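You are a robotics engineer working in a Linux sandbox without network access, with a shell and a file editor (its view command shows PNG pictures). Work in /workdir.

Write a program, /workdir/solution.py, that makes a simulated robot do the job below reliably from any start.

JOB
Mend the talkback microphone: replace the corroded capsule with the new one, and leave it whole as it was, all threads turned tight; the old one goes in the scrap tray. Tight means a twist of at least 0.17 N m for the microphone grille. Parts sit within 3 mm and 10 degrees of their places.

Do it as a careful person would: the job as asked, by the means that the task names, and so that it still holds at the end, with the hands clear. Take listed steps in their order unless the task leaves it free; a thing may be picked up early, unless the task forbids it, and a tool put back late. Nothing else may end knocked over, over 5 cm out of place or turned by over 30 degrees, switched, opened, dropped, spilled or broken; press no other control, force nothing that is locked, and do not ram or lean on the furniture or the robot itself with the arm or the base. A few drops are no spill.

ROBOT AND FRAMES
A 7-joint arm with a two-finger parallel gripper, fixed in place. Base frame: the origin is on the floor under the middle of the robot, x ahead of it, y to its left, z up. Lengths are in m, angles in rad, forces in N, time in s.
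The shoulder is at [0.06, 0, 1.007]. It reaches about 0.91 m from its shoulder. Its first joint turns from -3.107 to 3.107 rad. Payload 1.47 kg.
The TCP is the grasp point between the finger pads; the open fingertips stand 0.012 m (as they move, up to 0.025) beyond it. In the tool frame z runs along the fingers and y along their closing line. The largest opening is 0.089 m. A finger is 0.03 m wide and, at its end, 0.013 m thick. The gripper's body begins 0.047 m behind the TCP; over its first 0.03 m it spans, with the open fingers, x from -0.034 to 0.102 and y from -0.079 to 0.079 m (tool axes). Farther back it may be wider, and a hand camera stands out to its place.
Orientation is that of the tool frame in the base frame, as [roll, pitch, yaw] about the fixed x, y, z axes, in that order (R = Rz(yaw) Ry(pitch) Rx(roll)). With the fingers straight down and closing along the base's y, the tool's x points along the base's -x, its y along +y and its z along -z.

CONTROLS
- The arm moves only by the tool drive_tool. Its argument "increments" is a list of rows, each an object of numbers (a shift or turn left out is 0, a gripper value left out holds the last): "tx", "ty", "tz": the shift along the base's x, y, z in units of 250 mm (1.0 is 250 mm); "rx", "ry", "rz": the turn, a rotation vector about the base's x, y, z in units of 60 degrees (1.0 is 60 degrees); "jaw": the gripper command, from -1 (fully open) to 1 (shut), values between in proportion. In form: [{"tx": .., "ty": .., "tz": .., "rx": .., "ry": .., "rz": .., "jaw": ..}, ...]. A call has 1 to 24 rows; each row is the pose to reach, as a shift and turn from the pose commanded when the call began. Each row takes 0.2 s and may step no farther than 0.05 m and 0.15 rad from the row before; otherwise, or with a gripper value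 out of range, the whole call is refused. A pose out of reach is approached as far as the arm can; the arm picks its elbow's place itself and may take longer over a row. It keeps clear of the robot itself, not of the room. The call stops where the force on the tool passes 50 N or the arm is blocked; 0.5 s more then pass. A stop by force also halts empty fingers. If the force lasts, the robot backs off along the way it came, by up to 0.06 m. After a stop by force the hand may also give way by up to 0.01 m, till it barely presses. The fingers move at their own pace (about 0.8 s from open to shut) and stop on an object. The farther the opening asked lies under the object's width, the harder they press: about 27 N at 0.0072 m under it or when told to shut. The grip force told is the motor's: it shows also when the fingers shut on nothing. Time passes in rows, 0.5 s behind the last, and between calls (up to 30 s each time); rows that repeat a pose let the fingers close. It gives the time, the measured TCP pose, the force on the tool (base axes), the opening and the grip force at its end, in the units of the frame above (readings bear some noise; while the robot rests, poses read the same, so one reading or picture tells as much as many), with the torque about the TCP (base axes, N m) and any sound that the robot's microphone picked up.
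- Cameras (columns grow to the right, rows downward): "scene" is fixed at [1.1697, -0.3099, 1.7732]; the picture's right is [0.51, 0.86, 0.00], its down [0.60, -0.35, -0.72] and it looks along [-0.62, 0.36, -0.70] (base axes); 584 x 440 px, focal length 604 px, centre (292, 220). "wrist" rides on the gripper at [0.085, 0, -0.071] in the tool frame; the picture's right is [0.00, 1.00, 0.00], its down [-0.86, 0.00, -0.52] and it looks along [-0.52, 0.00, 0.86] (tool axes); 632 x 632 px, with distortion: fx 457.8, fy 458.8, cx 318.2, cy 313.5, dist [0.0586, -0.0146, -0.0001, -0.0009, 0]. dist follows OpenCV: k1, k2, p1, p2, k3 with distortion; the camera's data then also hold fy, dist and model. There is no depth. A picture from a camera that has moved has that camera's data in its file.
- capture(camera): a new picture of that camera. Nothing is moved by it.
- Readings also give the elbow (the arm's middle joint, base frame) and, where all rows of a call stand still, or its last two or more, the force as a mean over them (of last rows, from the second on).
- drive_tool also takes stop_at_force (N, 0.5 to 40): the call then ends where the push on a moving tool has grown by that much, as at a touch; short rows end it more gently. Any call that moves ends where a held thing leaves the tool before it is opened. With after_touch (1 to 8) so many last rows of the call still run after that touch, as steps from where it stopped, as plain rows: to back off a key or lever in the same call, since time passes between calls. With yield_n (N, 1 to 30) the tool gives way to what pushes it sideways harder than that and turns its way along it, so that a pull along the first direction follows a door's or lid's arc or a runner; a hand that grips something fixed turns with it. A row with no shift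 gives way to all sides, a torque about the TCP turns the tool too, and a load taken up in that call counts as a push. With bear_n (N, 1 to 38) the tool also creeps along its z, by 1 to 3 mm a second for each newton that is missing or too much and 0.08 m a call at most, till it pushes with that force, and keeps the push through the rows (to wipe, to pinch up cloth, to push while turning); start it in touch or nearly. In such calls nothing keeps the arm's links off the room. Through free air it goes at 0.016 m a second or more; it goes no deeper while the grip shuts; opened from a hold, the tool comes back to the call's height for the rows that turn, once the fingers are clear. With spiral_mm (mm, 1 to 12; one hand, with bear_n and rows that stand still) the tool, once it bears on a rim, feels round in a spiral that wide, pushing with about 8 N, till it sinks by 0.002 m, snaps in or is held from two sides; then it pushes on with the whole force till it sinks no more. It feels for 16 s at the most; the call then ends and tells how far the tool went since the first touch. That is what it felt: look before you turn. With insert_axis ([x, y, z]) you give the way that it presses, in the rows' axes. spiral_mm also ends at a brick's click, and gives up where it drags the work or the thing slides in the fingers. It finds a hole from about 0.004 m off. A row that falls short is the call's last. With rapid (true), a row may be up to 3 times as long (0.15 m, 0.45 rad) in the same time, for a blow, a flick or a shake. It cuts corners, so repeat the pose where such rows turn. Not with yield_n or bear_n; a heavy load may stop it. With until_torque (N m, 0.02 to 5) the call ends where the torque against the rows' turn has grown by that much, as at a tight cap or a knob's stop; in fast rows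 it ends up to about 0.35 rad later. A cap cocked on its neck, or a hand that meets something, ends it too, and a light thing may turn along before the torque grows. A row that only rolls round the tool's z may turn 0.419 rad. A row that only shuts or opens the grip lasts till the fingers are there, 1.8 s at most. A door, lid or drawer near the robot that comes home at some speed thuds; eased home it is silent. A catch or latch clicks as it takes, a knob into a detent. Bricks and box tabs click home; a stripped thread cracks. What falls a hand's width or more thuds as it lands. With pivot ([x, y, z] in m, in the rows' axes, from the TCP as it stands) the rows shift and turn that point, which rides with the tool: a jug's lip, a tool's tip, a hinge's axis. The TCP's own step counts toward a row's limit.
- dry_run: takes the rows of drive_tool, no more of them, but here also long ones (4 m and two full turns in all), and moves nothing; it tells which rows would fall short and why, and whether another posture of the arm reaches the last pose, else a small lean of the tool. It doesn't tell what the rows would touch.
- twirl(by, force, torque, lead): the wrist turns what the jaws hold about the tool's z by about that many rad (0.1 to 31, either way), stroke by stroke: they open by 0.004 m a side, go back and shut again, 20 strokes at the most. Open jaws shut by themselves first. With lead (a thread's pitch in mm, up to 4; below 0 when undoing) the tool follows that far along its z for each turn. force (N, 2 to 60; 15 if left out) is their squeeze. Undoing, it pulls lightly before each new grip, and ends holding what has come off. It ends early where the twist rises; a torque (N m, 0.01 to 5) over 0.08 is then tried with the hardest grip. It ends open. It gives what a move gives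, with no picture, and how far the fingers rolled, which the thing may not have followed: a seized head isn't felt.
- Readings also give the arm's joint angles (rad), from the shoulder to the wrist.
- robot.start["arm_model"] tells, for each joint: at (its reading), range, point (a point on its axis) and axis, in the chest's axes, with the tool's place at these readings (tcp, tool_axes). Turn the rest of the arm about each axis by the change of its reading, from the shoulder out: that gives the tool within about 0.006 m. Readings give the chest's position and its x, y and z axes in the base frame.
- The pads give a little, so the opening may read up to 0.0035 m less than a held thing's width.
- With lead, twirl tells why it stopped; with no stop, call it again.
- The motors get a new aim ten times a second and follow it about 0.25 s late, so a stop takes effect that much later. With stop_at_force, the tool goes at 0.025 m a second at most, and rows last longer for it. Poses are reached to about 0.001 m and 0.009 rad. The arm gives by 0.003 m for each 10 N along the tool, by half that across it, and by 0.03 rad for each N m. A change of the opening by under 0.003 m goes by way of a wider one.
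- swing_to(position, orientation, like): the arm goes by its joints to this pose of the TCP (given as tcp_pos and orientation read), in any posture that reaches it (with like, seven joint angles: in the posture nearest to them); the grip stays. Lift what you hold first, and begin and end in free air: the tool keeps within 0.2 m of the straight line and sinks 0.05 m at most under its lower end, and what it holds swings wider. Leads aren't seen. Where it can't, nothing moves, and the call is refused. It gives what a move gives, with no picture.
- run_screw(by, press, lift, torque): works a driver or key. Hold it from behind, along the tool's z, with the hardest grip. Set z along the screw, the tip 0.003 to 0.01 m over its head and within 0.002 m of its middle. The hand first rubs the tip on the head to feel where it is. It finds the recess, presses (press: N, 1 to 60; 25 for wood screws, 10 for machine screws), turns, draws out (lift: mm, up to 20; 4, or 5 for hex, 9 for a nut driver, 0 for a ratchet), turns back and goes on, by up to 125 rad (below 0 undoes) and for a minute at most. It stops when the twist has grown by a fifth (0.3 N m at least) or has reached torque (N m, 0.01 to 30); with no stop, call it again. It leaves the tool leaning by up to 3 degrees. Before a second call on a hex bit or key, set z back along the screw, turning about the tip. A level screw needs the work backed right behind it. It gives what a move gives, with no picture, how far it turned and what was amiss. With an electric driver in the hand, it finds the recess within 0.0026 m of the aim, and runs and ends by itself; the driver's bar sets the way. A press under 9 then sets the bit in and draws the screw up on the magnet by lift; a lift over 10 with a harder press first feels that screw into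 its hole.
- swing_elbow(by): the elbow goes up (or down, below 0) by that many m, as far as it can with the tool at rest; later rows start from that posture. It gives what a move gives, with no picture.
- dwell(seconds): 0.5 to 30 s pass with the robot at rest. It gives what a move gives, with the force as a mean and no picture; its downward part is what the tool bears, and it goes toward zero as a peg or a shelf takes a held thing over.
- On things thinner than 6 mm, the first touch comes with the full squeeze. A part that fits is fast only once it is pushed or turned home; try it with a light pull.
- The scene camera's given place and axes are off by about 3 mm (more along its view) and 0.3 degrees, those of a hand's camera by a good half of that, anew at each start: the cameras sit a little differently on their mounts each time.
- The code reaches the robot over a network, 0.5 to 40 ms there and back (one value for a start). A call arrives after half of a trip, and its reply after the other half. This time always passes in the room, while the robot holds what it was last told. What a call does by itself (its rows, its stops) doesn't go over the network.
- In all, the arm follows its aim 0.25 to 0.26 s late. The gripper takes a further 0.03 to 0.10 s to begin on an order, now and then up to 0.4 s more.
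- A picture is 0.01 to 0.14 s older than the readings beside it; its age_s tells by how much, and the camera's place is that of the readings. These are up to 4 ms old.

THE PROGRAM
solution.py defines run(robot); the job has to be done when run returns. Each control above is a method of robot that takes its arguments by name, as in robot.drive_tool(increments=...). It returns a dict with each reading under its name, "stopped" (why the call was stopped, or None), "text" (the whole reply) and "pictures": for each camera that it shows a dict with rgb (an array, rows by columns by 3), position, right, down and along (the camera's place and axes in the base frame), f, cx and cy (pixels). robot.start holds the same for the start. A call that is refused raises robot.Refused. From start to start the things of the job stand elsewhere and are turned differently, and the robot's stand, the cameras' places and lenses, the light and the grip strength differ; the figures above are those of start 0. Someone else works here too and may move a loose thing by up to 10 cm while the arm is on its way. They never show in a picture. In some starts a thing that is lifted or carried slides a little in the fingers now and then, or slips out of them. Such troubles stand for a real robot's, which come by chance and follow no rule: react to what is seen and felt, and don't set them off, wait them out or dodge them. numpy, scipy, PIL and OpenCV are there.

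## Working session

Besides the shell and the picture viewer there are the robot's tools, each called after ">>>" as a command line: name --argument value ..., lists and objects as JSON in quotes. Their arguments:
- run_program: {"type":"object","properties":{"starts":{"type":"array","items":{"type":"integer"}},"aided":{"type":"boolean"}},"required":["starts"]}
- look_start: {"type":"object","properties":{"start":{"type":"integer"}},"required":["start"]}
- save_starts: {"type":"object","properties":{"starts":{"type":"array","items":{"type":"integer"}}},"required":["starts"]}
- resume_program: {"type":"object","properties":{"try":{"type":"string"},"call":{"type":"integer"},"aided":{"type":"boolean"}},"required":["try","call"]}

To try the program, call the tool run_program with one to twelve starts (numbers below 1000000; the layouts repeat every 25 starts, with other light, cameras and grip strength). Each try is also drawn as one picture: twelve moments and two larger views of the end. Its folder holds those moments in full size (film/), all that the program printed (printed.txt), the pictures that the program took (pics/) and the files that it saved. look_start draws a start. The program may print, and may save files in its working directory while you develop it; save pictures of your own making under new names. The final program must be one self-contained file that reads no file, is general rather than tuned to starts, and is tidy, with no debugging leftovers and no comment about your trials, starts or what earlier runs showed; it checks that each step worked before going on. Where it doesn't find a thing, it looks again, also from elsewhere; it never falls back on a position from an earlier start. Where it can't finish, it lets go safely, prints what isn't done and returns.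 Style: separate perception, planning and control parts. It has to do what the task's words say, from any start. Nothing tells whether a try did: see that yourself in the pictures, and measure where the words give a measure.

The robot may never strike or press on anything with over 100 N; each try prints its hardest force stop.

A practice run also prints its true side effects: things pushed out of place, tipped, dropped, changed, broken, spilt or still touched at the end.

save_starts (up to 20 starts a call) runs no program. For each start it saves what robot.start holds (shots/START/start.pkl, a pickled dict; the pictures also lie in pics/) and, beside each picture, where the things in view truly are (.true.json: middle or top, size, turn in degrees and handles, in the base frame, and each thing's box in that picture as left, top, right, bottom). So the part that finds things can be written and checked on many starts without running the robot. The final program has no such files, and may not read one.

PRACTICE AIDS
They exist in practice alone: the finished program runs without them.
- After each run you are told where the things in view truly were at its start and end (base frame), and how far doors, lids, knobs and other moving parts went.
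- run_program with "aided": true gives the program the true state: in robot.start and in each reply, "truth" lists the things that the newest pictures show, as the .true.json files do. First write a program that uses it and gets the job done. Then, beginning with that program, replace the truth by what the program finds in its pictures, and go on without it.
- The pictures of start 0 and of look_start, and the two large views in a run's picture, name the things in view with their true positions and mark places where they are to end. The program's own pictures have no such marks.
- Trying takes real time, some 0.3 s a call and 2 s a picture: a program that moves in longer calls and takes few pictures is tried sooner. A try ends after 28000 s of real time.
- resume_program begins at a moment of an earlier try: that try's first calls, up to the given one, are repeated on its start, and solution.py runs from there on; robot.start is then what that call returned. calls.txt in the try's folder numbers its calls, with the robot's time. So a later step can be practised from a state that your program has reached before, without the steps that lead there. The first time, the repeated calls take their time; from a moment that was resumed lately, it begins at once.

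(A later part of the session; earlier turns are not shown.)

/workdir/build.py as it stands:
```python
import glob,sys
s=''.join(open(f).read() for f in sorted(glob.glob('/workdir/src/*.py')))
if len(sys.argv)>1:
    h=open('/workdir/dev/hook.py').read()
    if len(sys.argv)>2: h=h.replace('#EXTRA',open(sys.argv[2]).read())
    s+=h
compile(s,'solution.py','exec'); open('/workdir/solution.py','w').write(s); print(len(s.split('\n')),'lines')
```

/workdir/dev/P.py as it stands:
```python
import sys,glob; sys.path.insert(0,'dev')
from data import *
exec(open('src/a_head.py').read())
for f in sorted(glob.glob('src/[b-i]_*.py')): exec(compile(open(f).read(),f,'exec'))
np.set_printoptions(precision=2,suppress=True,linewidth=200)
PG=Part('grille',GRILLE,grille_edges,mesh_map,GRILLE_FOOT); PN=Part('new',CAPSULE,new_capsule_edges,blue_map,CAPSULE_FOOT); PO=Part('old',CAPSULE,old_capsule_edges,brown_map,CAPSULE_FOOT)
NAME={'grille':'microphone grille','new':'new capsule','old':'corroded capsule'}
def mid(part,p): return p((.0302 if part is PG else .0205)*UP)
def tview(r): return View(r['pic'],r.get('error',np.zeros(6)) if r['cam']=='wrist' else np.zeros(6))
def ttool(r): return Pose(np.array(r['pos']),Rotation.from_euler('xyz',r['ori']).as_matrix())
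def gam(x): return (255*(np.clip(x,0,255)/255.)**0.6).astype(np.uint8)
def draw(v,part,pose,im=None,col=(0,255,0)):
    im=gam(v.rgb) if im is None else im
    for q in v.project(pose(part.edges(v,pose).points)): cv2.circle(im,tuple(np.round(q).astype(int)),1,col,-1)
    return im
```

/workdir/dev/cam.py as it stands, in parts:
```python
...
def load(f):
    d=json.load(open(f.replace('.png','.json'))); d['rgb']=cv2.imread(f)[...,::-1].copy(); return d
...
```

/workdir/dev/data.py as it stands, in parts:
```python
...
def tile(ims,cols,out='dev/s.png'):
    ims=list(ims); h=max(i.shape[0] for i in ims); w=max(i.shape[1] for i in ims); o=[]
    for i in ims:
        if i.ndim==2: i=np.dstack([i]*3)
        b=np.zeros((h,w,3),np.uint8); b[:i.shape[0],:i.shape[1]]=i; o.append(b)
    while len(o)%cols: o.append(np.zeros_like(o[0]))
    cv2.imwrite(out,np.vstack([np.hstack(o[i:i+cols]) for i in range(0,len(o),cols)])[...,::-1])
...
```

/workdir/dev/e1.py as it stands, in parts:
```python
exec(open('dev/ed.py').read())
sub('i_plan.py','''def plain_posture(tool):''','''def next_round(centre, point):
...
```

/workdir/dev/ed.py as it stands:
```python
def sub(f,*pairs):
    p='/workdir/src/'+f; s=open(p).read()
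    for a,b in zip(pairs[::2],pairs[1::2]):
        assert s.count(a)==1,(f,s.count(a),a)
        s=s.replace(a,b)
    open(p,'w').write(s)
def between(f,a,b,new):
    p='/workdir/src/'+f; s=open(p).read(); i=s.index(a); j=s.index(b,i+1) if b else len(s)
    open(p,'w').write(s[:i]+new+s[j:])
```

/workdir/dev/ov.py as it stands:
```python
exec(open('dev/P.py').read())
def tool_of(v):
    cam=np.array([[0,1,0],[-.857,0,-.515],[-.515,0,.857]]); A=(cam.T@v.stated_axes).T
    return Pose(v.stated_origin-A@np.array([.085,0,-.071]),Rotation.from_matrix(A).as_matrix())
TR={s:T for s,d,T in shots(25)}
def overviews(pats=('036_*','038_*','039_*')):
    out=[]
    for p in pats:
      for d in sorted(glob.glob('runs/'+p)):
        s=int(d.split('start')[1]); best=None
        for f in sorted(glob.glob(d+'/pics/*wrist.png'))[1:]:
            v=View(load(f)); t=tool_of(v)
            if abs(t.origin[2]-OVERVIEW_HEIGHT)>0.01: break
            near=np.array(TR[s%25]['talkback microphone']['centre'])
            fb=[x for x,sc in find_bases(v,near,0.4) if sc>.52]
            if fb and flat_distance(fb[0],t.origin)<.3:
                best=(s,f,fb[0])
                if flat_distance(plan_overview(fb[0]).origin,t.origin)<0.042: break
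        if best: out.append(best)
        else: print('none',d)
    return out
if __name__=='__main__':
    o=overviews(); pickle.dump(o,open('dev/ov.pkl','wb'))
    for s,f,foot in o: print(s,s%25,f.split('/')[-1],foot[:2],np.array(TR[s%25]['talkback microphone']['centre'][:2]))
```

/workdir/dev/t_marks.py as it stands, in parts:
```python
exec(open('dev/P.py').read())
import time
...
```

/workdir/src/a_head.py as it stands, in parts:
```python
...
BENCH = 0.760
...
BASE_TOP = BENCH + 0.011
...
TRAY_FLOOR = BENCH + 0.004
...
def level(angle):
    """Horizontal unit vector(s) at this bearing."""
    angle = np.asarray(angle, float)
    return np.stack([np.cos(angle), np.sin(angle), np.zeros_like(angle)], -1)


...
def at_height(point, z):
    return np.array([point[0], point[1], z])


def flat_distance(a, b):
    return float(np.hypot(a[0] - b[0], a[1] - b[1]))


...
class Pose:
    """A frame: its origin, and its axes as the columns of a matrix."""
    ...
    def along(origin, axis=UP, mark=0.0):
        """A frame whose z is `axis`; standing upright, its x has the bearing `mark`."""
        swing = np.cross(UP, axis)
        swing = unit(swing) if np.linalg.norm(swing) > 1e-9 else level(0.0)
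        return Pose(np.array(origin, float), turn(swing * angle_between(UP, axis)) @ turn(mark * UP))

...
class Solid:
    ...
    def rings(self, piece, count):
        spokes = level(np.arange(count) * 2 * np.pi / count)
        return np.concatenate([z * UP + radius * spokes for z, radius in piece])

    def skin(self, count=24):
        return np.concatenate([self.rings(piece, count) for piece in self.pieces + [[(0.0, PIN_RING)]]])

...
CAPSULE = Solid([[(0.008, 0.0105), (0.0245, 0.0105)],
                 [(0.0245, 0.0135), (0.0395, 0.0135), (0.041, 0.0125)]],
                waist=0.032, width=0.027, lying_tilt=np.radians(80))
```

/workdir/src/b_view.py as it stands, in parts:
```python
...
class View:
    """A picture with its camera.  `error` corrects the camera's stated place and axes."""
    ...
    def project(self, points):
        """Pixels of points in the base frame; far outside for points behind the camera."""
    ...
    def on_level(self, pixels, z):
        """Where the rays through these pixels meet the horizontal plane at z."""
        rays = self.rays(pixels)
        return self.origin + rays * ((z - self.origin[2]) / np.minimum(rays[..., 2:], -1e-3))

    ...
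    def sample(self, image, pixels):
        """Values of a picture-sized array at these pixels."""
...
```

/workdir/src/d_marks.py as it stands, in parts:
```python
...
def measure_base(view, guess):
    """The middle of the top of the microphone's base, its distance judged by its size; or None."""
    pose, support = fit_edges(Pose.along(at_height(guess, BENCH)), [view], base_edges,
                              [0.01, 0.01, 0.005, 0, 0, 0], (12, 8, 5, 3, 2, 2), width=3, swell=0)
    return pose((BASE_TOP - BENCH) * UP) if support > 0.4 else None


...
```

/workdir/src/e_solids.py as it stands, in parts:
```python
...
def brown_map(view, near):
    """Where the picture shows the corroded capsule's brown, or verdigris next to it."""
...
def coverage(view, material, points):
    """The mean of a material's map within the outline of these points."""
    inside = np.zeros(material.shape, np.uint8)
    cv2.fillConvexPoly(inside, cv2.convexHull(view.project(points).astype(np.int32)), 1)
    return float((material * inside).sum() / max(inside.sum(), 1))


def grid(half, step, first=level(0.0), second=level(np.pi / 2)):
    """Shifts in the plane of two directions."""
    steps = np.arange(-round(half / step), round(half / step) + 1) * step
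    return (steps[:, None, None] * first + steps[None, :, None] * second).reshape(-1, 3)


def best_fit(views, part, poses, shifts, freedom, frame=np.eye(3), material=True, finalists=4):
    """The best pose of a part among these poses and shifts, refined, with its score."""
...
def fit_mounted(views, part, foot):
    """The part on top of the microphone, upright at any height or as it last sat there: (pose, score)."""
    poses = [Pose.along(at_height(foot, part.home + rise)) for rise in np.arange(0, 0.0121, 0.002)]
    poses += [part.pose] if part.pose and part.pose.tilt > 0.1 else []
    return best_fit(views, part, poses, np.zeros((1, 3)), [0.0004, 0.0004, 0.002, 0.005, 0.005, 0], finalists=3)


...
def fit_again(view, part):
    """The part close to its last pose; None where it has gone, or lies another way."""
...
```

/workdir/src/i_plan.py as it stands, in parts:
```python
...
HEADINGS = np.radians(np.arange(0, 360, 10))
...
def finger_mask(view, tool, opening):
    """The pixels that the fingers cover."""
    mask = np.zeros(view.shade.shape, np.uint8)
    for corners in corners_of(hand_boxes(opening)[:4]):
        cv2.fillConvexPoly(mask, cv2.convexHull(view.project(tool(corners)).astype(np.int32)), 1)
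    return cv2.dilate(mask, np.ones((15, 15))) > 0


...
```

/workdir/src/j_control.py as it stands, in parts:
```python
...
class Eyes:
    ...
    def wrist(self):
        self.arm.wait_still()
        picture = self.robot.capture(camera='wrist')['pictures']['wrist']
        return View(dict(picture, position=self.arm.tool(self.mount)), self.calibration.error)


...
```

View /workdir/runs/046_start44300/film.png

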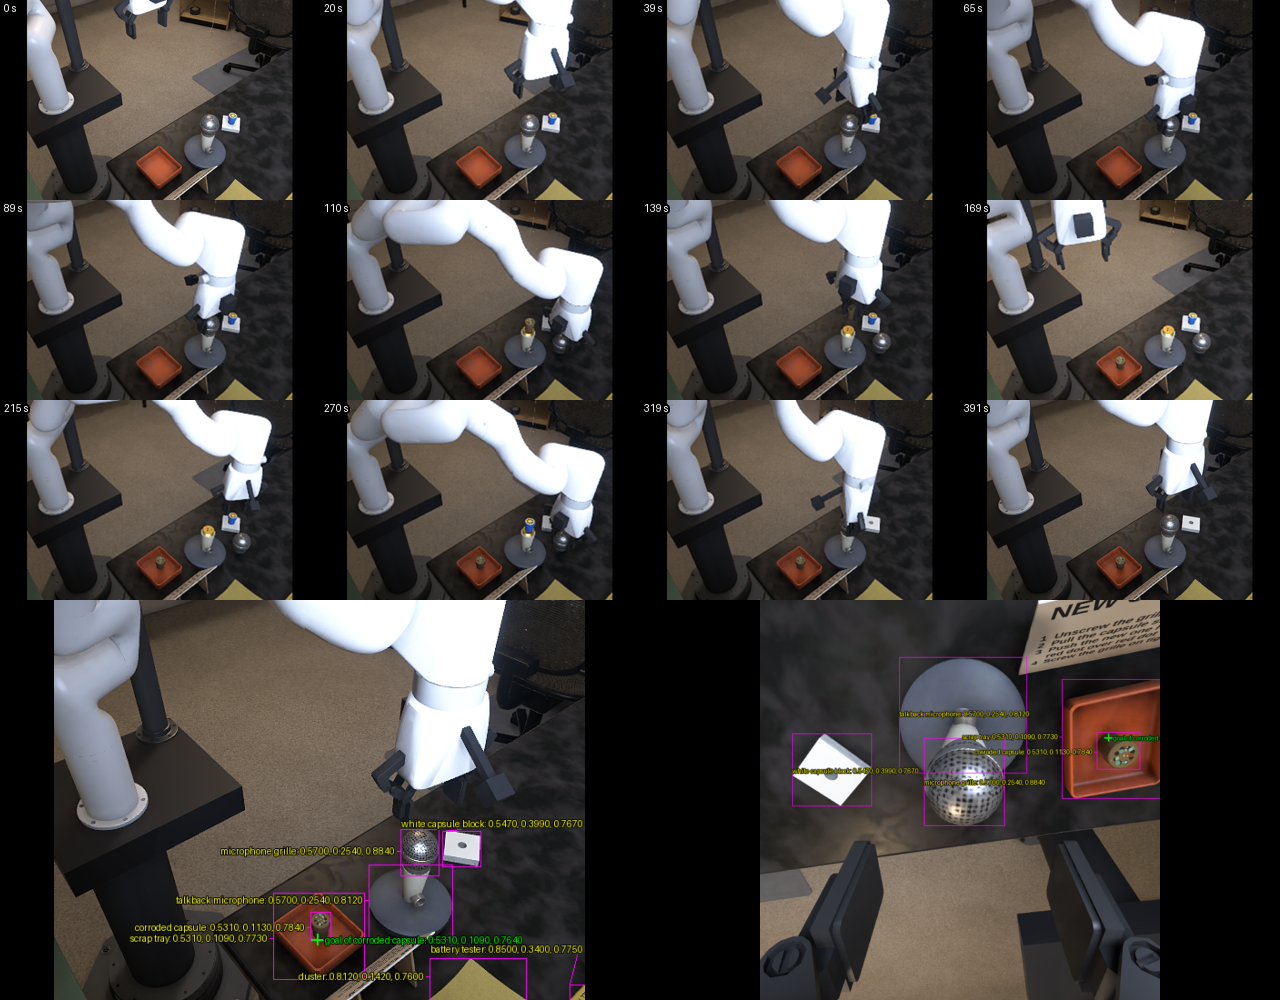

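```bash
cd /workdir; ls runs/046_start44300/pics | grep png | tr '\n' ' '; echo; ls runs/046_start45501/pics | grep png | tr '\n' ' '; python3 - <<'E'
exec(open('dev/P.py').read())
ims=[]
for f in sorted(glob.glob('runs/046_start44300/pics/*wrist.png'))[4:16]:
    im=cv2.resize(gam(load(f)['rgb']),None,fx=.6,fy=.6); cv2.putText(im,f[-13:-10],(4,16),0,.6,(255,255,0),2); ims.append(im)
tile(ims,4)
E
```

```text
000_scene.png 000_wrist.png 002_scene.png 005_wrist.png 009_wrist.png 018_wrist.png 025_wrist.png 032_wrist.png 039_wrist.png 096_wrist.png 103_wrist.png 109_wrist.png 122_wrist.png 134_wrist.png 143_wrist.png 151_wrist.png 156_wrist.png 162_wrist.png 168_wrist.png 175_wrist.png 183_wrist.png 199_wrist.png 205_wrist.png 211_wrist.png 219_wrist.png 232_wrist.png 248_wrist.png 304_wrist.png 
000_scene.png 000_wrist.png 002_scene.png 006_wrist.png 015_wrist.png 022_wrist.png 028_wrist.png 088_wrist.png 094_wrist.png 102_wrist.png 118_wrist.png 132_wrist.png 138_wrist.png 145_wrist.png 151_wrist.png 158_wrist.png 165_wrist.png 180_wrist.png 186_wrist.png 194_wrist.png 202_wrist.png 210_wrist.png 219_wrist.png 224_wrist.png 231_wrist.png 246_wrist.png 261_wrist.png 310_wrist.png 
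```

View /workdir/dev/s.png

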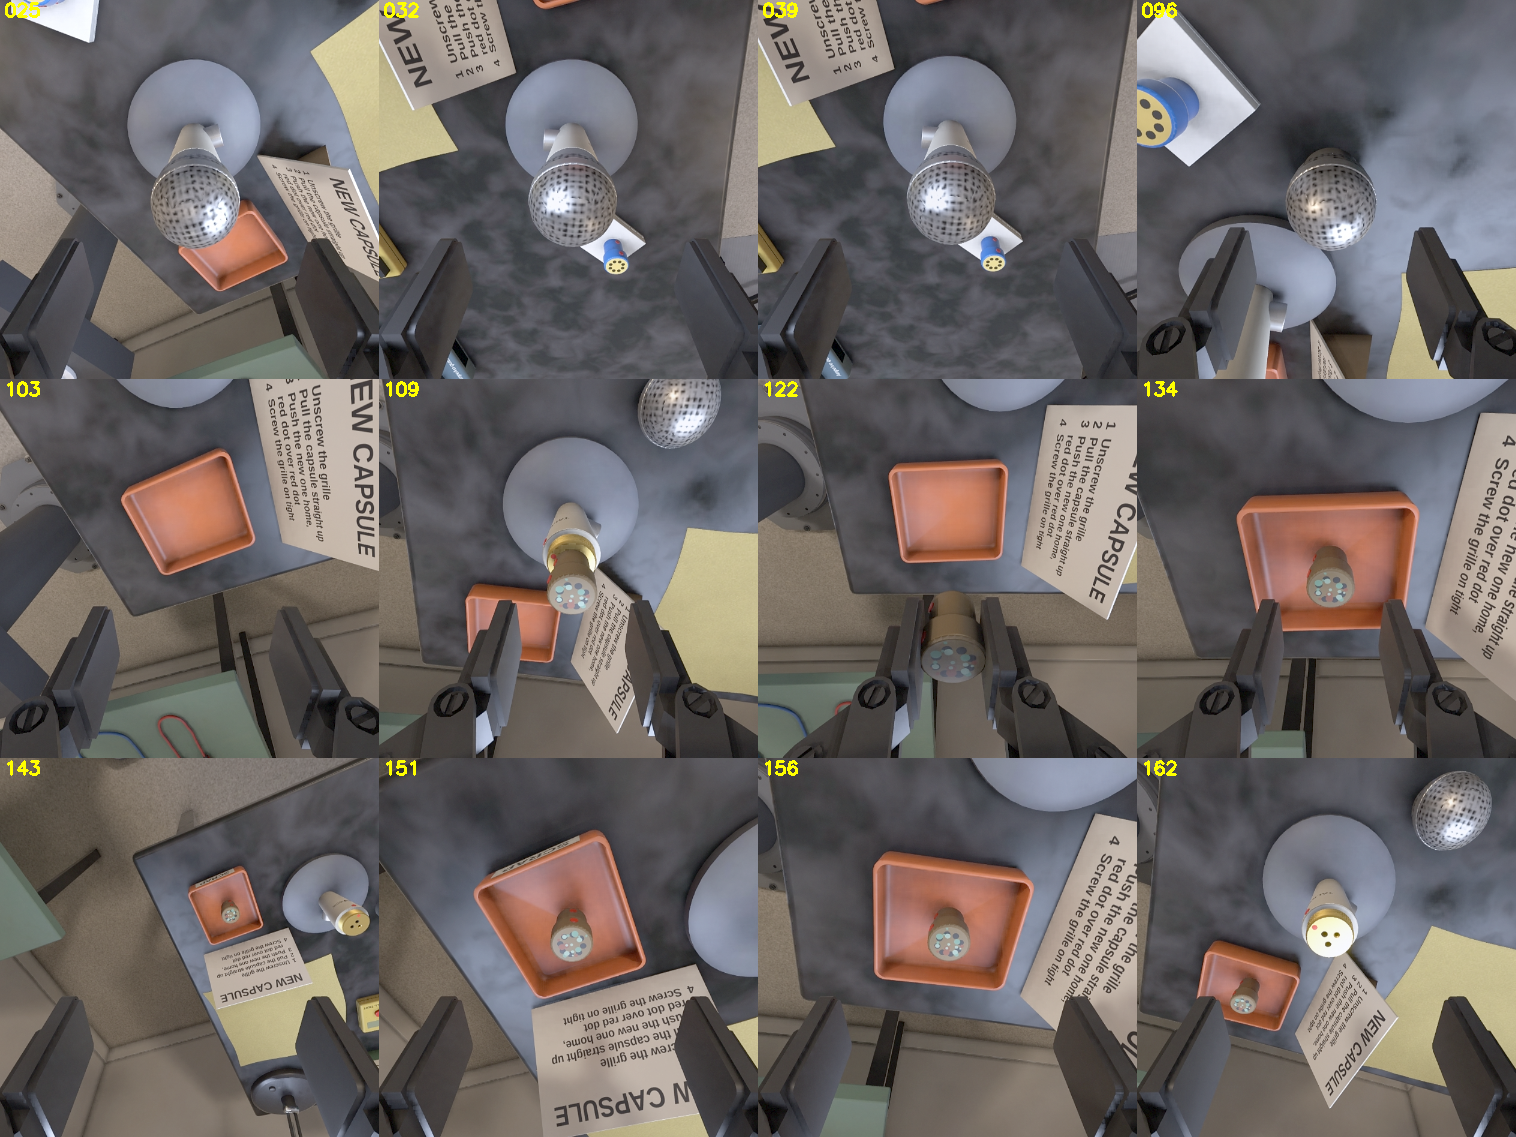

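```bash
cd /workdir; cat src/e_solids.py; python3 - <<'E'
exec(open('dev/P.py').read())
ims=[]
for f in sorted(glob.glob('runs/046_start45501/pics/*wrist.png')):
    if f[-13:-10] not in ('088','102','138','186','194','202','210','219'): continue
    im=cv2.resize(gam(load(f)['rgb']),None,fx=.6,fy=.6); cv2.putText(im,f[-13:-10],(4,16),0,.6,(255,255,0),2); ims.append(im)
tile(ims,4)
E
```

```text
SURE = 1.1


def outline_edges(view, pose, solid, spacing=3.0):
    """The edges of a turned part's outline, evenly spread."""
    hulls = []
    for piece in solid.pieces:
        points = solid.rings(piece, 64)
        pixels = view.project(pose(points)).astype(np.float32)
        ring = cv2.convexHull(pixels, returnPoints=False).ravel()
        hulls.append((points[np.append(ring, ring[0])], pixels[np.append(ring, ring[0])]))
    parts = []
    for points, pixels in hulls:
        sides = np.diff(pixels, axis=0)
        way = np.append(0, np.cumsum(np.linalg.norm(sides, axis=1)))
        stops = np.linspace(0, way[-1], max(12, int(way[-1] / spacing)), endpoint=False)
        side = np.searchsorted(way, stops, 'right') - 1
        points = np.stack([np.interp(stops, way, points[:, k]) for k in range(3)], 1)
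        normals = unit(sides[side][:, ::-1] * [1, -1] + 1e-9)
        beyond = view.project(pose(points)) + 0.7 * normals
        bare = [all(cv2.pointPolygonTest(other, (float(x), float(y)), False) < 0
                    for _, other in hulls if other is not pixels) for x, y in beyond]
        parts.append(Edges(points, normals, np.zeros(len(points), int)).only(np.array(bare)))
    return Edges.join(parts)


def grille_edges(view, pose):
    """The grille's outline and the near side of the bright rim of its band."""
    rim = circle_edges(view, pose, GRILLE_RIM[0] * UP, GRILLE_RIM[1], RIDGE, 160)
    spokes = unit(rim.points * [1, 1, 0]) @ pose.axes.T
    facing = (spokes * unit(view.origin - pose(rim.points))).sum(1) > 0.1
    return Edges.join([outline_edges(view, pose, GRILLE), rim.only(facing)])


def old_capsule_edges(view, pose):
    return outline_edges(view, pose, CAPSULE, 2.0)


def new_capsule_edges(view, pose):
    """The new capsule's outline and, where it shows, the border of its yellow face."""
    face = circle_edges(view, pose, CAPSULE_LENGTH * UP, FACE_RADIUS, 0, 48)
    showing = unit(view.origin - pose(face.points)) @ pose.axis > 0.15
    return Edges.join([outline_edges(view, pose, CAPSULE, 2.0), face.only(showing)])


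def mesh_map(view, near):
    """Where the picture shows grey metal with many small holes."""
    warm, yellow = view.hues
    pitch = view.pixels_for(0.0033, near)
    size = 2 * int(max(pitch / 2, 2)) + 1
    holes = cv2.morphologyEx(blur(view.shade, 0.6), cv2.MORPH_BLACKHAT, np.ones((size, size)))
    lines = np.maximum(*(cv2.morphologyEx(holes, cv2.MORPH_OPEN, np.ones(shape))
                         for shape in ((1, 2 * size), (2 * size, 1))))
    density = blur(ramp(holes - lines, 0.06, 0.3), pitch)
    return ramp(density, 0.02, 0.14) * ramp(warm, 0.55, 0.35) * ramp(yellow, 0.65, 0.45)


def blue_map(view, near):
    """Where the picture shows the new capsule's blue, or yellow next to it."""
    warm, yellow = view.hues
    cast = np.clip(np.median(warm + yellow), -0.2, 0.3)
    blue = ramp(cast - warm - yellow, 0.35, 0.65)
    beside = ndimage.maximum_filter(blur(blue, 1.0), int(view.pixels_for(0.03, near)))
    return np.maximum(blue, ramp(yellow, 0.35, 0.55) * ramp(warm, 0.5, 0.35) * beside)


def brown_map(view, near):
    """Where the picture shows the corroded capsule's brown, or verdigris next to it."""
    warm, yellow = view.hues
    brown = ramp(yellow, 0.25, 0.45) * ramp(warm, 0.12, 0.22) * ramp(warm, 0.7, 0.55)
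    beside = ndimage.maximum_filter(blur(brown, 1.0), int(view.pixels_for(0.015, near)))
    verdigris = ramp(warm, 0.05, -0.1) * ramp(yellow, -0.05, 0.05) * beside
    return np.maximum(brown, verdigris) * (1 - blue_map(view, near))


@dataclass(eq=False)
class Part:
    """A loose part: its shape, how it shows, the height of its foot when fitted, and its pose if that is known.

    `mark` is how far it was turned about the vertical when the hand last let it go.
    """
    name: str
    solid: Solid
    edges: object
    material: object
    home: float
    pose: Pose = None
    last_seen: np.ndarray = None
    mark: float = 0.0

    @property
    def waist(self):
        return self.pose(self.solid.waist * UP)


def outline_scores(view, material, pose, edges, shifts):
    """For each shift of a part, how well its outline lies on edges and frames its material."""
    edges = edges.only(edges.sign != RIDGE)
    edges = edges.only(slice(None, None, max(1, len(edges.sign) // 60)))
    pixels = view.project(pose(edges.points) + shifts[:, None])
    slope = view.sample(view.slope, pixels)
    across, power = (slope * edges.normals).sum(2) ** 2, (slope ** 2).sum(2)
    score = (2 * across - power) / (power + 0.02 ** 2)
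    if material is not None:
        middle = pixels.mean(1, keepdims=True)
        for scale, weight in ((0.4, 0.5), (0.8, 0.5), (1.3, -0.8)):
            score += weight * view.sample(material, middle + scale * (pixels - middle))
    return (score * view.holds(pixels)).mean(1)


def coverage(view, material, points):
    """The mean of a material's map within the outline of these points."""
    inside = np.zeros(material.shape, np.uint8)
    cv2.fillConvexPoly(inside, cv2.convexHull(view.project(points).astype(np.int32)), 1)
    return float((material * inside).sum() / max(inside.sum(), 1))


def grid(half, step, first=level(0.0), second=level(np.pi / 2)):
    """Shifts in the plane of two directions."""
    steps = np.arange(-round(half / step), round(half / step) + 1) * step
    return (steps[:, None, None] * first + steps[None, :, None] * second).reshape(-1, 3)


def best_fit(views, part, poses, shifts, freedom, frame=np.eye(3), material=True, finalists=4):
    """The best pose of a part among these poses and shifts, refined, with its score."""
    pivot = part.solid.waist * UP
    maps = [part.material(view, poses[0].origin) if material else None for view in views]

    def scores(pose, offsets):
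        return np.mean([outline_scores(view, found, pose, part.edges(view, pose), offsets)
                        for view, found in zip(views, maps)], 0)

    options = []
    for pose in poses:
        score = scores(pose, shifts)
        options.append((score.max(), pose.shifted(shifts[score.argmax()])))
    size = views[0].pixels_for(part.solid.width, poses[0].origin)
    reaches = [reach for reach in (8, 5) if reach < size / 15] + [3, 3, 2, 2]
    fits = [fit_edges(pose, views, part.edges, freedom, reaches, int(np.clip(size / 30, 1, 5)), frame, pivot, 0.3)
            for _, pose in sorted(options, key=lambda option: -option[0])[:finalists]]
    pose, score = max(((pose, float(scores(pose, np.zeros((1, 3)))[0]) / 2 + support) for pose, support in fits),
                      key=lambda fit: fit[1])
    if material:
        shown = np.mean([coverage(view, found, pose(part.solid.skin())) for view, found in zip(views, maps)])
        score *= float(ramp(shown, 0.05, 0.2))
    return pose, score


def attitudes(solid, spot):
    """The ways in which a part can rest on this spot."""
    return ([solid.resting(Pose.along(spot, axis), spot) for axis in (UP, -UP)]
            + [solid.lying(spot, k * np.pi / 8) for k in range(16)])


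def find_part(view, part, near, half):
    """Poses in which the part may rest on the bench round `near`, the best first, with scores."""
    width = part.solid.width
    plan = Plan(view, at_height(near, BENCH + 0.025), half, 0.003)
    material = plan.of(part.material(view, at_height(near, BENCH))) * plan.seen
    patch = blur(material, width / 4 / plan.cell) - 0.8 * blur(material, width / plan.cell)
    found = []
    for column, row, value in peaks(patch, int(width / plan.cell) + 1, 5):
        if value > 0.12:
            poses = attitudes(part.solid, at_height(plan.point(column, row), BENCH))
            found.append(best_fit([view], part, poses, grid(0.02, 0.002),
                                  [0.003, 0.003, 0.002, 0.05, 0.05, 0.2]))
    return sorted(found, key=lambda fit: -fit[1])


def fit_resting(views, part, near):
    """The part from close pictures, lying or standing on the bench or on something low: (pose, score)."""
    shifts = np.concatenate([grid(0.02, 0.002) + z * UP for z in (0, 0.004, 0.008, 0.012)])
    pose, _ = best_fit(views, part, attitudes(part.solid, at_height(near, BENCH)), shifts,
                       [0.003, 0.003, 0.003, 0.08, 0.08, 0.2], finalists=8)
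    scores = [best_fit([view], part, [pose], np.zeros((1, 3)), [0.0005, 0.0005, 0.0005, 0, 0, 0])[1] for view in views]
    return pose, np.mean(scores)


def fit_mounted(views, part, foot):
    """The part on top of the microphone, upright at any height or as it last sat there: (pose, score)."""
    poses = [Pose.along(at_height(foot, part.home + rise)) for rise in np.arange(0, 0.0121, 0.002)]
    poses += [part.pose] if part.pose and part.pose.tilt > 0.1 else []
    return best_fit(views, part, poses, np.zeros((1, 3)), [0.0004, 0.0004, 0.002, 0.005, 0.005, 0], finalists=3)


def fit_askew(views, part, foot):
    """The part caught at a slant on top of the microphone, from pictures of two sides: (pose, score)."""
    seat = at_height(foot, part.home)
    poses = [Pose.along(seat, unit(UP + slope * level(k * np.pi / 4))) for slope in (0.15, 0.35) for k in range(8)]
    headroom = 0.012 if part.solid is CAPSULE else CAPSULE_FOOT + CAPSULE_LENGTH - GRILLE_FOOT
    shifts = np.concatenate([grid(0.004, 0.002) + rise * UP for rise in np.arange(0.002, headroom, 0.002)])
    return best_fit(views, part, poses, shifts, [0.002, 0.002, 0.002, 0.08, 0.08, 0])


def fit_again(view, part):
    """The part close to its last pose; None where it has gone, or lies another way."""
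    shifts = grid(0.012, 0.0015)
    swivel = 0.1 if part.pose.tilt > 0.2 else 0
    pose, score = best_fit([view], part, [part.pose], shifts, [0.003, 0.003, 0.0005, 0.005, 0.005, swivel])
    spot = at_height(part.waist, part.pose(part.solid.skin())[:, 2].min())
    others = [other for other in attitudes(part.solid, spot) if angle_between(other.axis, pose.axis) > 0.8]
    rival = best_fit([view], part, others, shifts, [0.003, 0.003, 0.0005, 0.005, 0.005, 0.1])[1]
    return pose if score > max(SURE, rival - 0.1) else None


def measure_held(view, part, tool, held):
    """How a part that last sat as `held` in the tool's frame sits now; None where that doesn't show."""
    pose = tool * held
    waist = pose(part.solid.waist * UP)
    freedom = [0.002, 0.0005, 0.002, 0.01, 0.03, 0.01]
    best, score = best_fit([view], part, [pose], np.zeros((1, 3)), freedom, tool.axes, material=False)
    for angle in (0, -0.1, 0.1, -0.25, 0.25):
        slid, rival = best_fit([view], part, [pose.turned(angle * tool.axes[:, 1], waist)],
                               grid(SLIDE, 0.0008, tool.axes[:, 0], tool.axes[:, 2]), freedom, tool.axes,
                               material=False)
        rival -= 0.05 + 0.5 * angle_between(slid.axis, pose.axis)
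        if rival > score:
            best, score = slid, rival
    return tool.inverse() * best if score > 0.7 else None
```

View /workdir/dev/s.png

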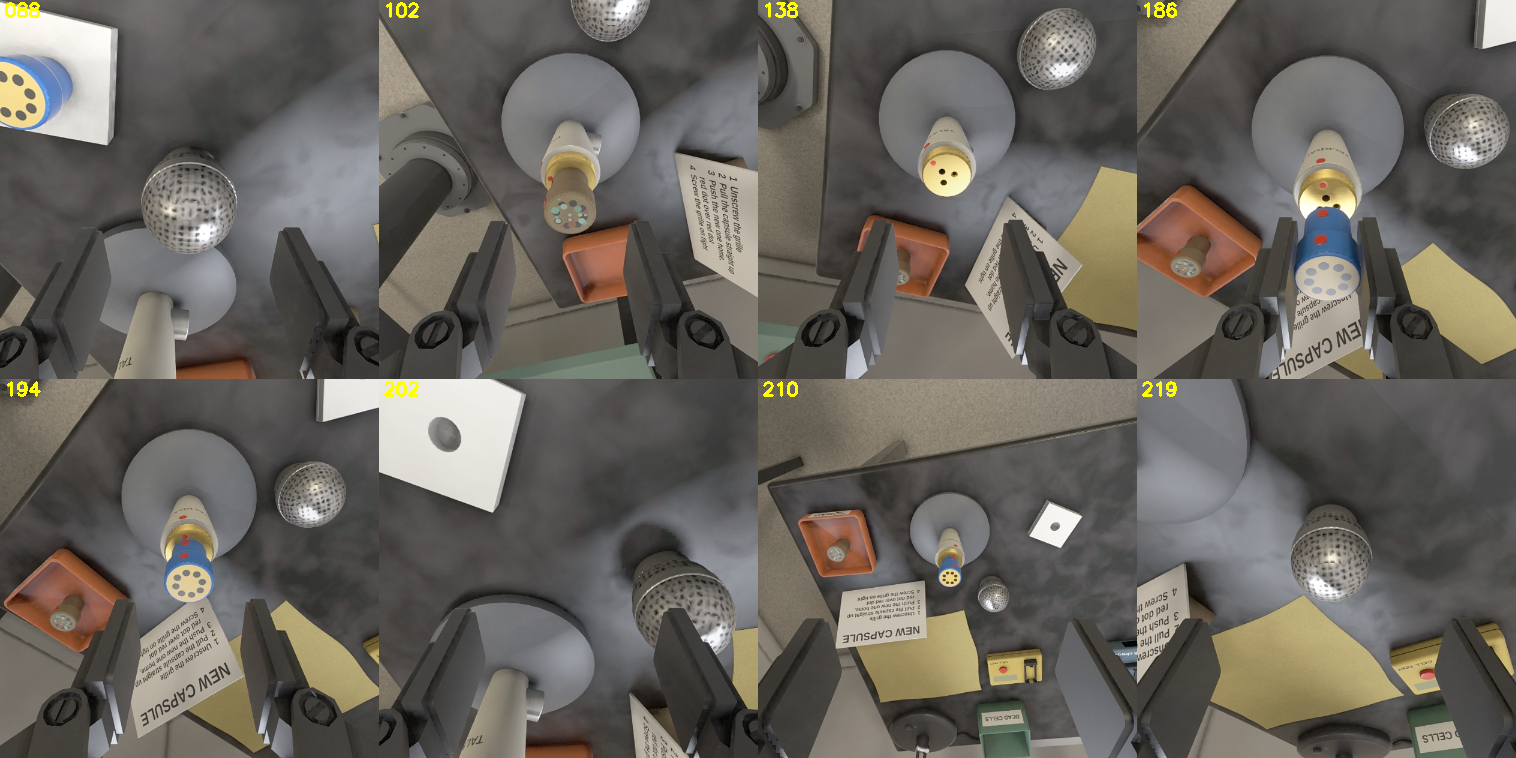

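```bash
cd /workdir; cat > dev/t_old.py <<'E'
import sys
exec(open('dev/ov.py').read().split("if __name__")[0])
for d in sorted(glob.glob('runs/'+sys.argv[1])):
    s=int(d.split('start')[1]); T=TR[s%25]; foot=at_height(T['talkback microphone']['centre'],BENCH); tray=np.array(T['talk scrap']['top'])
    out=[]; gotm=gott=False
    fs=sorted(glob.glob(d+'/pics/*wrist.png'))
    for f in fs:
        if int(f[-13:-10])<70: continue
        v=View(load(f)); t=tool_of(v)
        if not gotm and flat_distance(t.origin,foot)<.015 and t.origin[2]>.93:
            gotm=True; top=measure_base(v,foot); ft=at_height(v.on_level(v.project(top),BASE_TOP),BENCH); PO.pose=None
            p,sc=fit_mounted([v],PO,ft); out.append('mounted %s %.2f cov %.2f'%(f[-13:-10],sc,coverage(v,brown_map(v,ft),p(CAPSULE.skin()))))
        if not gott and flat_distance(t.origin,tray)<.015 and t.origin[2]<.88:
            gott=True; PO.pose=Pose.along(at_height(t.origin,TRAY_FLOOR))
            p,sc=best_fit([v],PO,[PO.pose],grid(0.012,0.0015),[0.003,0.003,0.0005,0.005,0.005,0])
            out.append('tray %s %.2f cov %.2f ok %s'%(f[-13:-10],sc,coverage(v,brown_map(v,tray),p(CAPSULE.skin())),fit_again(v,PO) is not None))
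    print(s,*out,sep=' | ')
E
python3 dev/t_old.py '046_*'
```

```text
40516 | mounted 101 1.39 cov 0.62 | tray 128 1.41 cov 0.48 ok True
41718 | mounted 094 1.19 cov 0.42 | tray 121 1.33 cov 0.56 ok True
42921 | mounted 100 1.51 cov 0.79 | tray 125 1.65 cov 0.78 ok True
43112 | mounted 099 1.35 cov 0.79 | tray 127 1.43 cov 0.79 ok True
44300 | mounted 109 1.04 cov 0.22 | tray 134 1.00 cov 0.17 ok False
45501 | mounted 102 1.23 cov 0.21 | tray 132 1.10 cov 0.30 ok False
46702 | mounted 102 1.29 cov 0.48 | tray 128 1.52 cov 0.68 ok True
47903 | mounted 108 1.38 cov 0.69 | tray 134 1.59 cov 0.66 ok True
48104 | mounted 105 1.18 cov 0.32 | tray 133 1.33 cov 0.36 ok True
49305 | mounted 100 1.18 cov 0.51 | tray 127 1.42 cov 0.70 ok True
50506 | mounted 097 1.36 cov 0.78 | tray 122 1.35 cov 0.73 ok True
51707 | mounted 100 1.37 cov 0.62 | tray 130 1.42 cov 0.74 ok True
```

```bash
cd /workdir; ls runs/039_start9041 runs/036_start100; ls runs/*/pics -d | wc -l; cat > dev/t_cast.py <<'E'
exec(open('dev/ov.py').read().split("if __name__")[0])
rows=[]
fs=[(s,f'shots/{s}/pics/000_wrist.png') for s in range(40)]+[(int(d.split('start')[1]),d+'/pics/000_wrist.png') for d in sorted(glob.glob('runs/046_*'))]
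for s,f in fs:
    v=View(load(f)); t=tool_of(v)
    m=ndimage.binary_erosion(finger_mask(v,t,.089),iterations=22)&(v.rgb.mean(2)<110)
    w,y=v.hues
    rows.append((s,np.median(w[m]),np.median(y[m]),np.median(v.rgb[m].mean(1)),np.median(w),np.median(y)))
R=np.array(rows)
for r in sorted(rows,key=lambda r:r[1]+r[2]): print('%6d finger w %.2f y %.2f lum %.0f | all %.2f %.2f'%r)
E
python3 dev/t_cast.py | paste - -
```

```text
runs/036_start100:
calls.txt
film.png
printed.txt
solution.py

runs/039_start9041:
calls.txt
film.png
printed.txt
solution.py
13
    30 finger w 0.01 y 0.01 lum 20 | all 0.02 0.00	    31 finger w -0.00 y 0.07 lum 28 | all 0.02 0.10
    18 finger w 0.04 y 0.05 lum 26 | all 0.07 0.10	 44300 finger w 0.07 y 0.03 lum 29 | all 0.08 0.05
     4 finger w 0.04 y 0.07 lum 37 | all 0.09 0.14	     2 finger w 0.05 y 0.07 lum 39 | all 0.07 0.08
    21 finger w 0.06 y 0.06 lum 37 | all 0.12 0.18	 45501 finger w 0.04 y 0.08 lum 30 | all 0.09 0.16
    19 finger w 0.05 y 0.07 lum 43 | all 0.10 0.13	    17 finger w 0.02 y 0.11 lum 32 | all 0.05 0.14
    10 finger w 0.05 y 0.08 lum 30 | all 0.10 0.16	 42921 finger w 0.06 y 0.09 lum 37 | all 0.07 0.10
    14 finger w 0.06 y 0.09 lum 22 | all 0.10 0.15	    36 finger w 0.07 y 0.09 lum 30 | all 0.11 0.18
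    24 finger w 0.05 y 0.11 lum 25 | all 0.04 0.07	 48104 finger w 0.06 y 0.11 lum 24 | all 0.10 0.17
    35 finger w 0.06 y 0.10 lum 33 | all 0.12 0.20	    34 finger w 0.05 y 0.12 lum 28 | all 0.07 0.17
     0 finger w 0.07 y 0.10 lum 32 | all 0.11 0.18	    27 finger w 0.04 y 0.13 lum 37 | all 0.10 0.24
    23 finger w 0.08 y 0.10 lum 33 | all 0.13 0.19	    20 finger w 0.06 y 0.12 lum 31 | all 0.10 0.19
     3 finger w 0.04 y 0.14 lum 32 | all 0.09 0.23	    32 finger w 0.09 y 0.10 lum 34 | all 0.13 0.17
 40516 finger w 0.07 y 0.12 lum 27 | all 0.10 0.17	 46702 finger w 0.06 y 0.14 lum 29 | all 0.10 0.21
    37 finger w 0.08 y 0.11 lum 29 | all 0.11 0.15	    16 finger w 0.07 y 0.13 lum 26 | all 0.12 0.21
     8 finger w 0.06 y 0.14 lum 27 | all 0.10 0.21	    25 finger w 0.07 y 0.13 lum 25 | all 0.11 0.18
     7 finger w 0.08 y 0.13 lum 30 | all 0.12 0.20	 41718 finger w 0.08 y 0.13 lum 17 | all 0.11 0.20
 51707 finger w 0.09 y 0.12 lum 33 | all 0.11 0.17	    39 finger w 0.08 y 0.13 lum 32 | all 0.13 0.23
    11 finger w 0.08 y 0.13 lum 26 | all 0.10 0.15	    12 finger w 0.09 y 0.12 lum 18 | all 0.13 0.17
    28 finger w 0.07 y 0.15 lum 29 | all 0.09 0.17	    22 finger w 0.08 y 0.14 lum 30 | all 0.11 0.22
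    38 finger w 0.07 y 0.16 lum 37 | all 0.09 0.19	    33 finger w 0.09 y 0.14 lum 24 | all 0.12 0.18
     1 finger w 0.09 y 0.14 lum 28 | all 0.13 0.20	    15 finger w 0.09 y 0.16 lum 32 | all 0.11 0.20
 43112 finger w 0.09 y 0.15 lum 22 | all 0.11 0.16	    26 finger w 0.11 y 0.14 lum 25 | all 0.14 0.18
 47903 finger w 0.10 y 0.15 lum 25 | all 0.13 0.21	 50506 finger w 0.10 y 0.15 lum 25 | all 0.13 0.21
 49305 finger w 0.12 y 0.15 lum 24 | all 0.13 0.13	     6 finger w 0.11 y 0.16 lum 26 | all 0.16 0.24
    13 finger w 0.13 y 0.16 lum 30 | all 0.19 0.24	     5 finger w 0.12 y 0.18 lum 22 | all 0.11 0.16
    29 finger w 0.13 y 0.19 lum 24 | all 0.16 0.26	     9 finger w 0.13 y 0.21 lum 27 | all 0.16 0.27
```

```bash
cd /workdir; cat src/d_marks.py src/c_edges.py | grep -n 'hues\|warm\|yellow\|rgb'; cat > dev/t_old2.py <<'E'
import sys
exec(open('dev/ov.py').read().split("if __name__")[0])
for d in sorted(glob.glob('runs/046_*')):
    s=int(d.split('start')[1]); T=TR[s%25]; foot=at_height(T['talkback microphone']['centre'],BENCH)
    for f in sorted(glob.glob(d+'/pics/*wrist.png')):
        if int(f[-13:-10])<70: continue
        v=View(load(f)); t=tool_of(v)
        if flat_distance(t.origin,foot)<.015 and t.origin[2]>.93:
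            top=measure_base(v,foot); ft=at_height(v.on_level(v.project(top),BASE_TOP),BENCH); PO.pose=None
            p,sc=fit_mounted([v],PO,ft)
            ins=np.zeros(v.shade.shape,np.uint8); cv2.fillConvexPoly(ins,cv2.convexHull(v.project(p(CAPSULE.rings(CAPSULE.pieces[1],24))).astype(np.int32)),1); ins=ins>0
            w,y=v.hues
            base=v.project(at_height(ft,BASE_TOP)+.05*level(HEADINGS))
            print(s,'caps w',np.percentile(w[ins],[25,50,75]),'y',np.percentile(y[ins],[25,50,75]),'lum %.0f'%np.median(v.rgb[ins]),'| all %.2f %.2f'%(np.median(w),np.median(y)),'| base %.2f %.2f'%(np.median(v.sample(w,base)),np.median(v.sample(y,base))))
            break
E
python3 dev/t_old2.py
```

```text
3:    red, green, blue = np.moveaxis(view.rgb + 10, 2, 0)
77:    """Pixels of the eight holes in the new capsule's face, in turn, or None.  The face is yellow, in glare white."""
80:    patch = view.rgb[top:top + int(2 * reach), left:left + int(2 * reach)]
175:    far_in, inner, middle, outer, far_out = np.split(view.sample(view.rgb, spots).mean(2), 5, 1)
40516 caps w [0.16 0.2  0.24] y [0.34 0.4  0.44] lum 80 | all 0.07 0.11 | base 0.00 0.01
41718 caps w [0.12 0.17 0.27] y [0.2  0.28 0.45] lum 69 | all 0.08 0.10 | base 0.02 0.03
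42921 caps w [0.18 0.22 0.25] y [0.39 0.45 0.5 ] lum 97 | all 0.08 0.12 | base 0.02 0.04
43112 caps w [0.2  0.24 0.26] y [0.37 0.43 0.46] lum 68 | all 0.09 0.14 | base 0.05 0.07
44300 caps w [0.05 0.09 0.24] y [0.04 0.09 0.34] lum 108 | all 0.04 -0.05 | base -0.05 -0.14
45501 caps w [0.13 0.16 0.2 ] y [0.22 0.28 0.33] lum 68 | all 0.04 0.05 | base -0.00 -0.01
46702 caps w [0.12 0.15 0.22] y [0.36 0.42 0.51] lum 111 | all 0.05 0.09 | base -0.02 -0.00
47903 caps w [0.19 0.22 0.24] y [0.35 0.4  0.43] lum 44 | all 0.09 0.13 | base 0.05 0.05
48104 caps w [0.09 0.13 0.23] y [0.14 0.2  0.37] lum 84 | all 0.05 0.06 | base -0.00 -0.02
49305 caps w [0.18 0.22 0.3 ] y [0.22 0.3  0.45] lum 60 | all 0.13 0.13 | base 0.08 0.06
50506 caps w [0.2  0.24 0.26] y [0.37 0.43 0.48] lum 64 | all 0.10 0.13 | base 0.06 0.08
51707 caps w [0.19 0.22 0.24] y [0.33 0.38 0.42] lum 60 | all 0.10 0.15 | base 0.06 0.08
```

```bash
cd /workdir; python3 - <<'E'
exec(open('dev/ed.py').read())
sub('e_solids.py','''    """Where the picture shows the corroded capsule's brown, or verdigris next to it."""
    warm, yellow = view.hues
''','''    """Where the picture shows the corroded capsule's brown, or verdigris next to it; a blue cast is allowed for."""
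    warm, yellow = (hue + np.clip(usual - np.median(hue), 0, 0.25) for hue, usual in zip(view.hues, (0.09, 0.13)))
''')
E
python3 dev/t_old.py '046_*'
cat > dev/x_cast.py <<'E'
_vi = View.__init__
def _cast(s, picture, error=np.zeros(6)):
    if 'k' not in _S:
        st = _S['job'].arm.robot.start['pictures']['wrist']['rgb'].astype(float) + 10
        _S['k'] = -1 if np.median(np.log(st[..., 0] / st[..., 2])) < 0.25 else 1; print('CAST', _S['k'])
    g = np.exp(_S['k'] * np.array([0.05, 0, -0.07]))
    _vi(s, dict(picture, rgb=np.clip(np.asarray(picture['rgb'], np.float32) * g, 0, 255)), error)
View.__init__ = _cast
E
python3 build.py dev dev/x_cast.py; cat src/d_marks.py
```

```text
40516 | mounted 101 1.45 cov 0.73 | tray 128 1.41 cov 0.48 ok True
41718 | mounted 094 1.21 cov 0.48 | tray 121 1.33 cov 0.56 ok True
42921 | mounted 100 1.52 cov 0.82 | tray 125 1.65 cov 0.78 ok True
43112 | mounted 099 1.35 cov 0.79 | tray 127 1.43 cov 0.79 ok True
44300 | mounted 109 1.15 cov 0.44 | tray 134 1.35 cov 0.34 ok True
45501 | mounted 102 1.39 cov 0.54 | tray 132 1.17 cov 0.42 ok True
46702 | mounted 102 1.38 cov 0.69 | tray 128 1.54 cov 0.70 ok True
47903 | mounted 108 1.38 cov 0.69 | tray 134 1.59 cov 0.66 ok True
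48104 | mounted 105 1.23 cov 0.44 | tray 133 1.33 cov 0.36 ok True
49305 | mounted 100 1.18 cov 0.52 | tray 127 1.42 cov 0.70 ok True
50506 | mounted 097 1.36 cov 0.78 | tray 122 1.35 cov 0.73 ok True
51707 | mounted 100 1.37 cov 0.62 | tray 130 1.42 cov 0.74 ok True
2259 lines

def redness(view):
    red, green, blue = np.moveaxis(view.rgb + 10, 2, 0)
    return np.clip(np.log(red / np.maximum(green, blue)) - 0.3, 0, 0.7) / 0.7


def base_edges(view, pose):
    """The rim of the microphone's base, less what its own wall and body blur or hide."""
    edges = circle_edges(view, pose, (BASE_TOP - BENCH) * UP, BASE_RADIUS, 0, 180)
    sight = view.origin - pose(edges.points)
    facing = (unit(edges.points * [1, 1, 0]) @ pose.axes.T * sight).sum(1) / sight[:, 2]
    toward = unit((view.origin - pose.origin) * [1, 1, 0])
    behind = edges.points @ pose.axes.T @ toward < -0.85 * BASE_RADIUS
    return edges.only(~behind & ((facing < 0.02) | (facing > 0.3)))


def measure_base(view, guess):
    """The middle of the top of the microphone's base, its distance judged by its size; or None."""
    pose, support = fit_edges(Pose.along(at_height(guess, BENCH)), [view], base_edges,
                              [0.01, 0.01, 0.005, 0, 0, 0], (12, 8, 5, 3, 2, 2), width=3, swell=0)
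    return pose((BASE_TOP - BENCH) * UP) if support > 0.4 else None


def socket_edges(view, pose):
    holes = [circle_edges(view, pose, hole, SOCKET_HOLE_RADIUS, 1, 20) for hole in SOCKET_HOLES]
    return Edges.join(holes + [circle_edges(view, pose, SOCKET_DOT, DOT_RADIUS, 0, 20),
                               circle_edges(view, pose, 0 * UP, NECK_RADIUS, 0, 48)])


def measure_socket(view, guess):
    """The socket's face, its x toward the red dot, or None where it doesn't show."""
    centre = at_height(guess, SOCKET_TOP)
    size = view.pixels_for(SOCKET_HOLE_RADIUS, centre)
    dark = blur(view.shade, 2 * size) - blur(view.shade, size / 2)
    steps = np.arange(-0.008, 0.0081, 0.0005)
    xs, ys, marks = np.meshgrid(steps, steps, np.radians(np.arange(0, 360, 3)))
    centres = centre + np.stack([xs, ys, np.zeros_like(xs)], -1)

    def value(image, spot):
        return view.sample(image, view.project(centres + spot[0] * level(marks) + spot[1] * level(marks + np.pi / 2)))

    holes = np.min([value(dark, hole) for hole in SOCKET_HOLES], 0)
    dot = value(blur(redness(view), size / 2), SOCKET_DOT)
    score = np.maximum(holes, 0) * dot
    best = np.unravel_index(score.argmax(), score.shape)
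    if score[best] < 0.02:
        return None
    pose, support = fit_edges(Pose.along(centres[best], UP, marks[best]), [view], socket_edges,
                              [0.002, 0.002, 0.002, 0, 0, 0.2], (3, 2, 2))
    return pose if support > 0.5 else None


def face_edges(view, pose):
    top = CAPSULE_LENGTH * UP
    holes = [circle_edges(view, pose, top + FACE_RING * level(k * np.pi / 4), FACE_HOLE_RADIUS, 1, 16)
             for k in range(8)]
    return Edges.join(holes)


def hole_rings(image):
    """Sets of eight dark spots of like size that lie in one bright patch of this image."""
    for threshold in np.geomspace(0.05, 0.9, 14) * image.max():
        contours, tree = cv2.findContours((image > threshold).astype(np.uint8), cv2.RETR_CCOMP, cv2.CHAIN_APPROX_NONE)
        if tree is None:
            continue
        parents = tree[0, :, 3]
        for parent in np.nonzero(np.bincount(parents[parents >= 0]) >= 8)[0]:
            spots = [cv2.moments(contours[i]) for i in np.nonzero(parents == parent)[0]]
            spots.sort(key=lambda m: -m['m00'])
            for first in range(min(3, len(spots) - 7)):
                holes = spots[first:first + 8]
                if holes[-1]['m00'] > max(4, 0.25 * holes[0]['m00']):
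                    yield np.array([[m['m10'], m['m01']] for m in holes]) / [[m['m00']] for m in holes]


def find_face_holes(view, near):
    """Pixels of the eight holes in the new capsule's face, in turn, or None.  The face is yellow, in glare white."""
    reach = view.pixels_for(0.05, near)
    left, top = corner = np.maximum(view.project(near) - reach, 0).astype(int)
    patch = view.rgb[top:top + int(2 * reach), left:left + int(2 * reach)]
    if min(patch.shape[:2]) < 20:
        return None
    red, green, blue = np.moveaxis(blur(patch, 0.7), 2, 0)
    octagon = level(np.arange(8) * np.pi / 4)[:, :2]
    best, least = None, 0.06
    for pixels in itertools.chain(hole_rings((red + green) / 2 - blue), hole_rings(red)):
        spokes = pixels - pixels.mean(0)
        order = np.argsort(-np.arctan2(spokes[:, 1], spokes[:, 0]))
        mapping = np.linalg.lstsq(octagon, spokes[order], rcond=None)[0]
        misfit = np.sqrt(((octagon @ mapping - spokes[order]) ** 2).sum() / (spokes ** 2).sum())
        if misfit < least and 0.7 < np.linalg.norm(mapping, 2) / view.pixels_for(FACE_RING, near) < 1.5:
            best, least = pixels[order] + corner, misfit
    return best


def dots_showing(view, pose):
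    """How red the picture is where the capsule's dots would be; 0 for dots that face away."""
    points = np.array([[radius, 0, z] for z, radius in CAPSULE_DOTS])
    facing = unit(view.origin - pose(points)) @ pose.axes[:, 0] > 0.1
    size = view.pixels_for(DOT_RADIUS, pose.origin)
    red = ndimage.maximum_filter(blur(redness(view), 1.0), int(2 * size) + 1)
    return float((view.sample(red, view.project(pose(points))) * facing).sum())


def measure_capsule(view, like, upright=False):
    """The new capsule from its face: (pose, whether a red dot fixed its turn), or None.

    `like` is roughly its pose; `upright` says that it is known to stand.
    """
    pixels = find_face_holes(view, like(CAPSULE_LENGTH * UP))
    if pixels is None:
        return None
    rays = view.rays(pixels) @ view.axes.T
    ring = FACE_RING * level(np.arange(8) * np.pi / 4)
    _, turns, shifts, _ = cv2.solvePnPGeneric(ring, rays[:, :2] / rays[:, 2:], np.eye(3), None,
                                              flags=cv2.SOLVEPNP_IPPE)
    camera = Pose(view.origin, view.axes.T)
    face = max((camera * Pose(shift.ravel(), turn(vector.ravel())) for vector, shift in zip(turns, shifts)),
               key=lambda pose: pose.axis @ like.axis)
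    if upright:
        face = Pose.along(face.origin, UP, bearing(face.axes[:, 0]))
    lean = 0 if upright else 0.2
    pose, support = fit_edges(face.shifted(-CAPSULE_LENGTH * face.axis), [view], face_edges,
                              [0.01, 0.01, 0.01, lean, lean, 0.2], (3, 2, 2),
                              frame=face.axes, pivot=CAPSULE_LENGTH * UP)
    if support < 0.6:
        return None
    options = [pose.turned(pose.axis * k * np.pi / 4, pose.origin) for k in range(8)]
    scores = np.array([dots_showing(view, option) for option in options])
    if scores.max() > 0.3 and scores.max() > 2 * np.sort(scores)[-2]:
        return options[scores.argmax()], True
    return max(options, key=lambda option: option.axes[:, 0] @ like.axes[:, 0]), False
```

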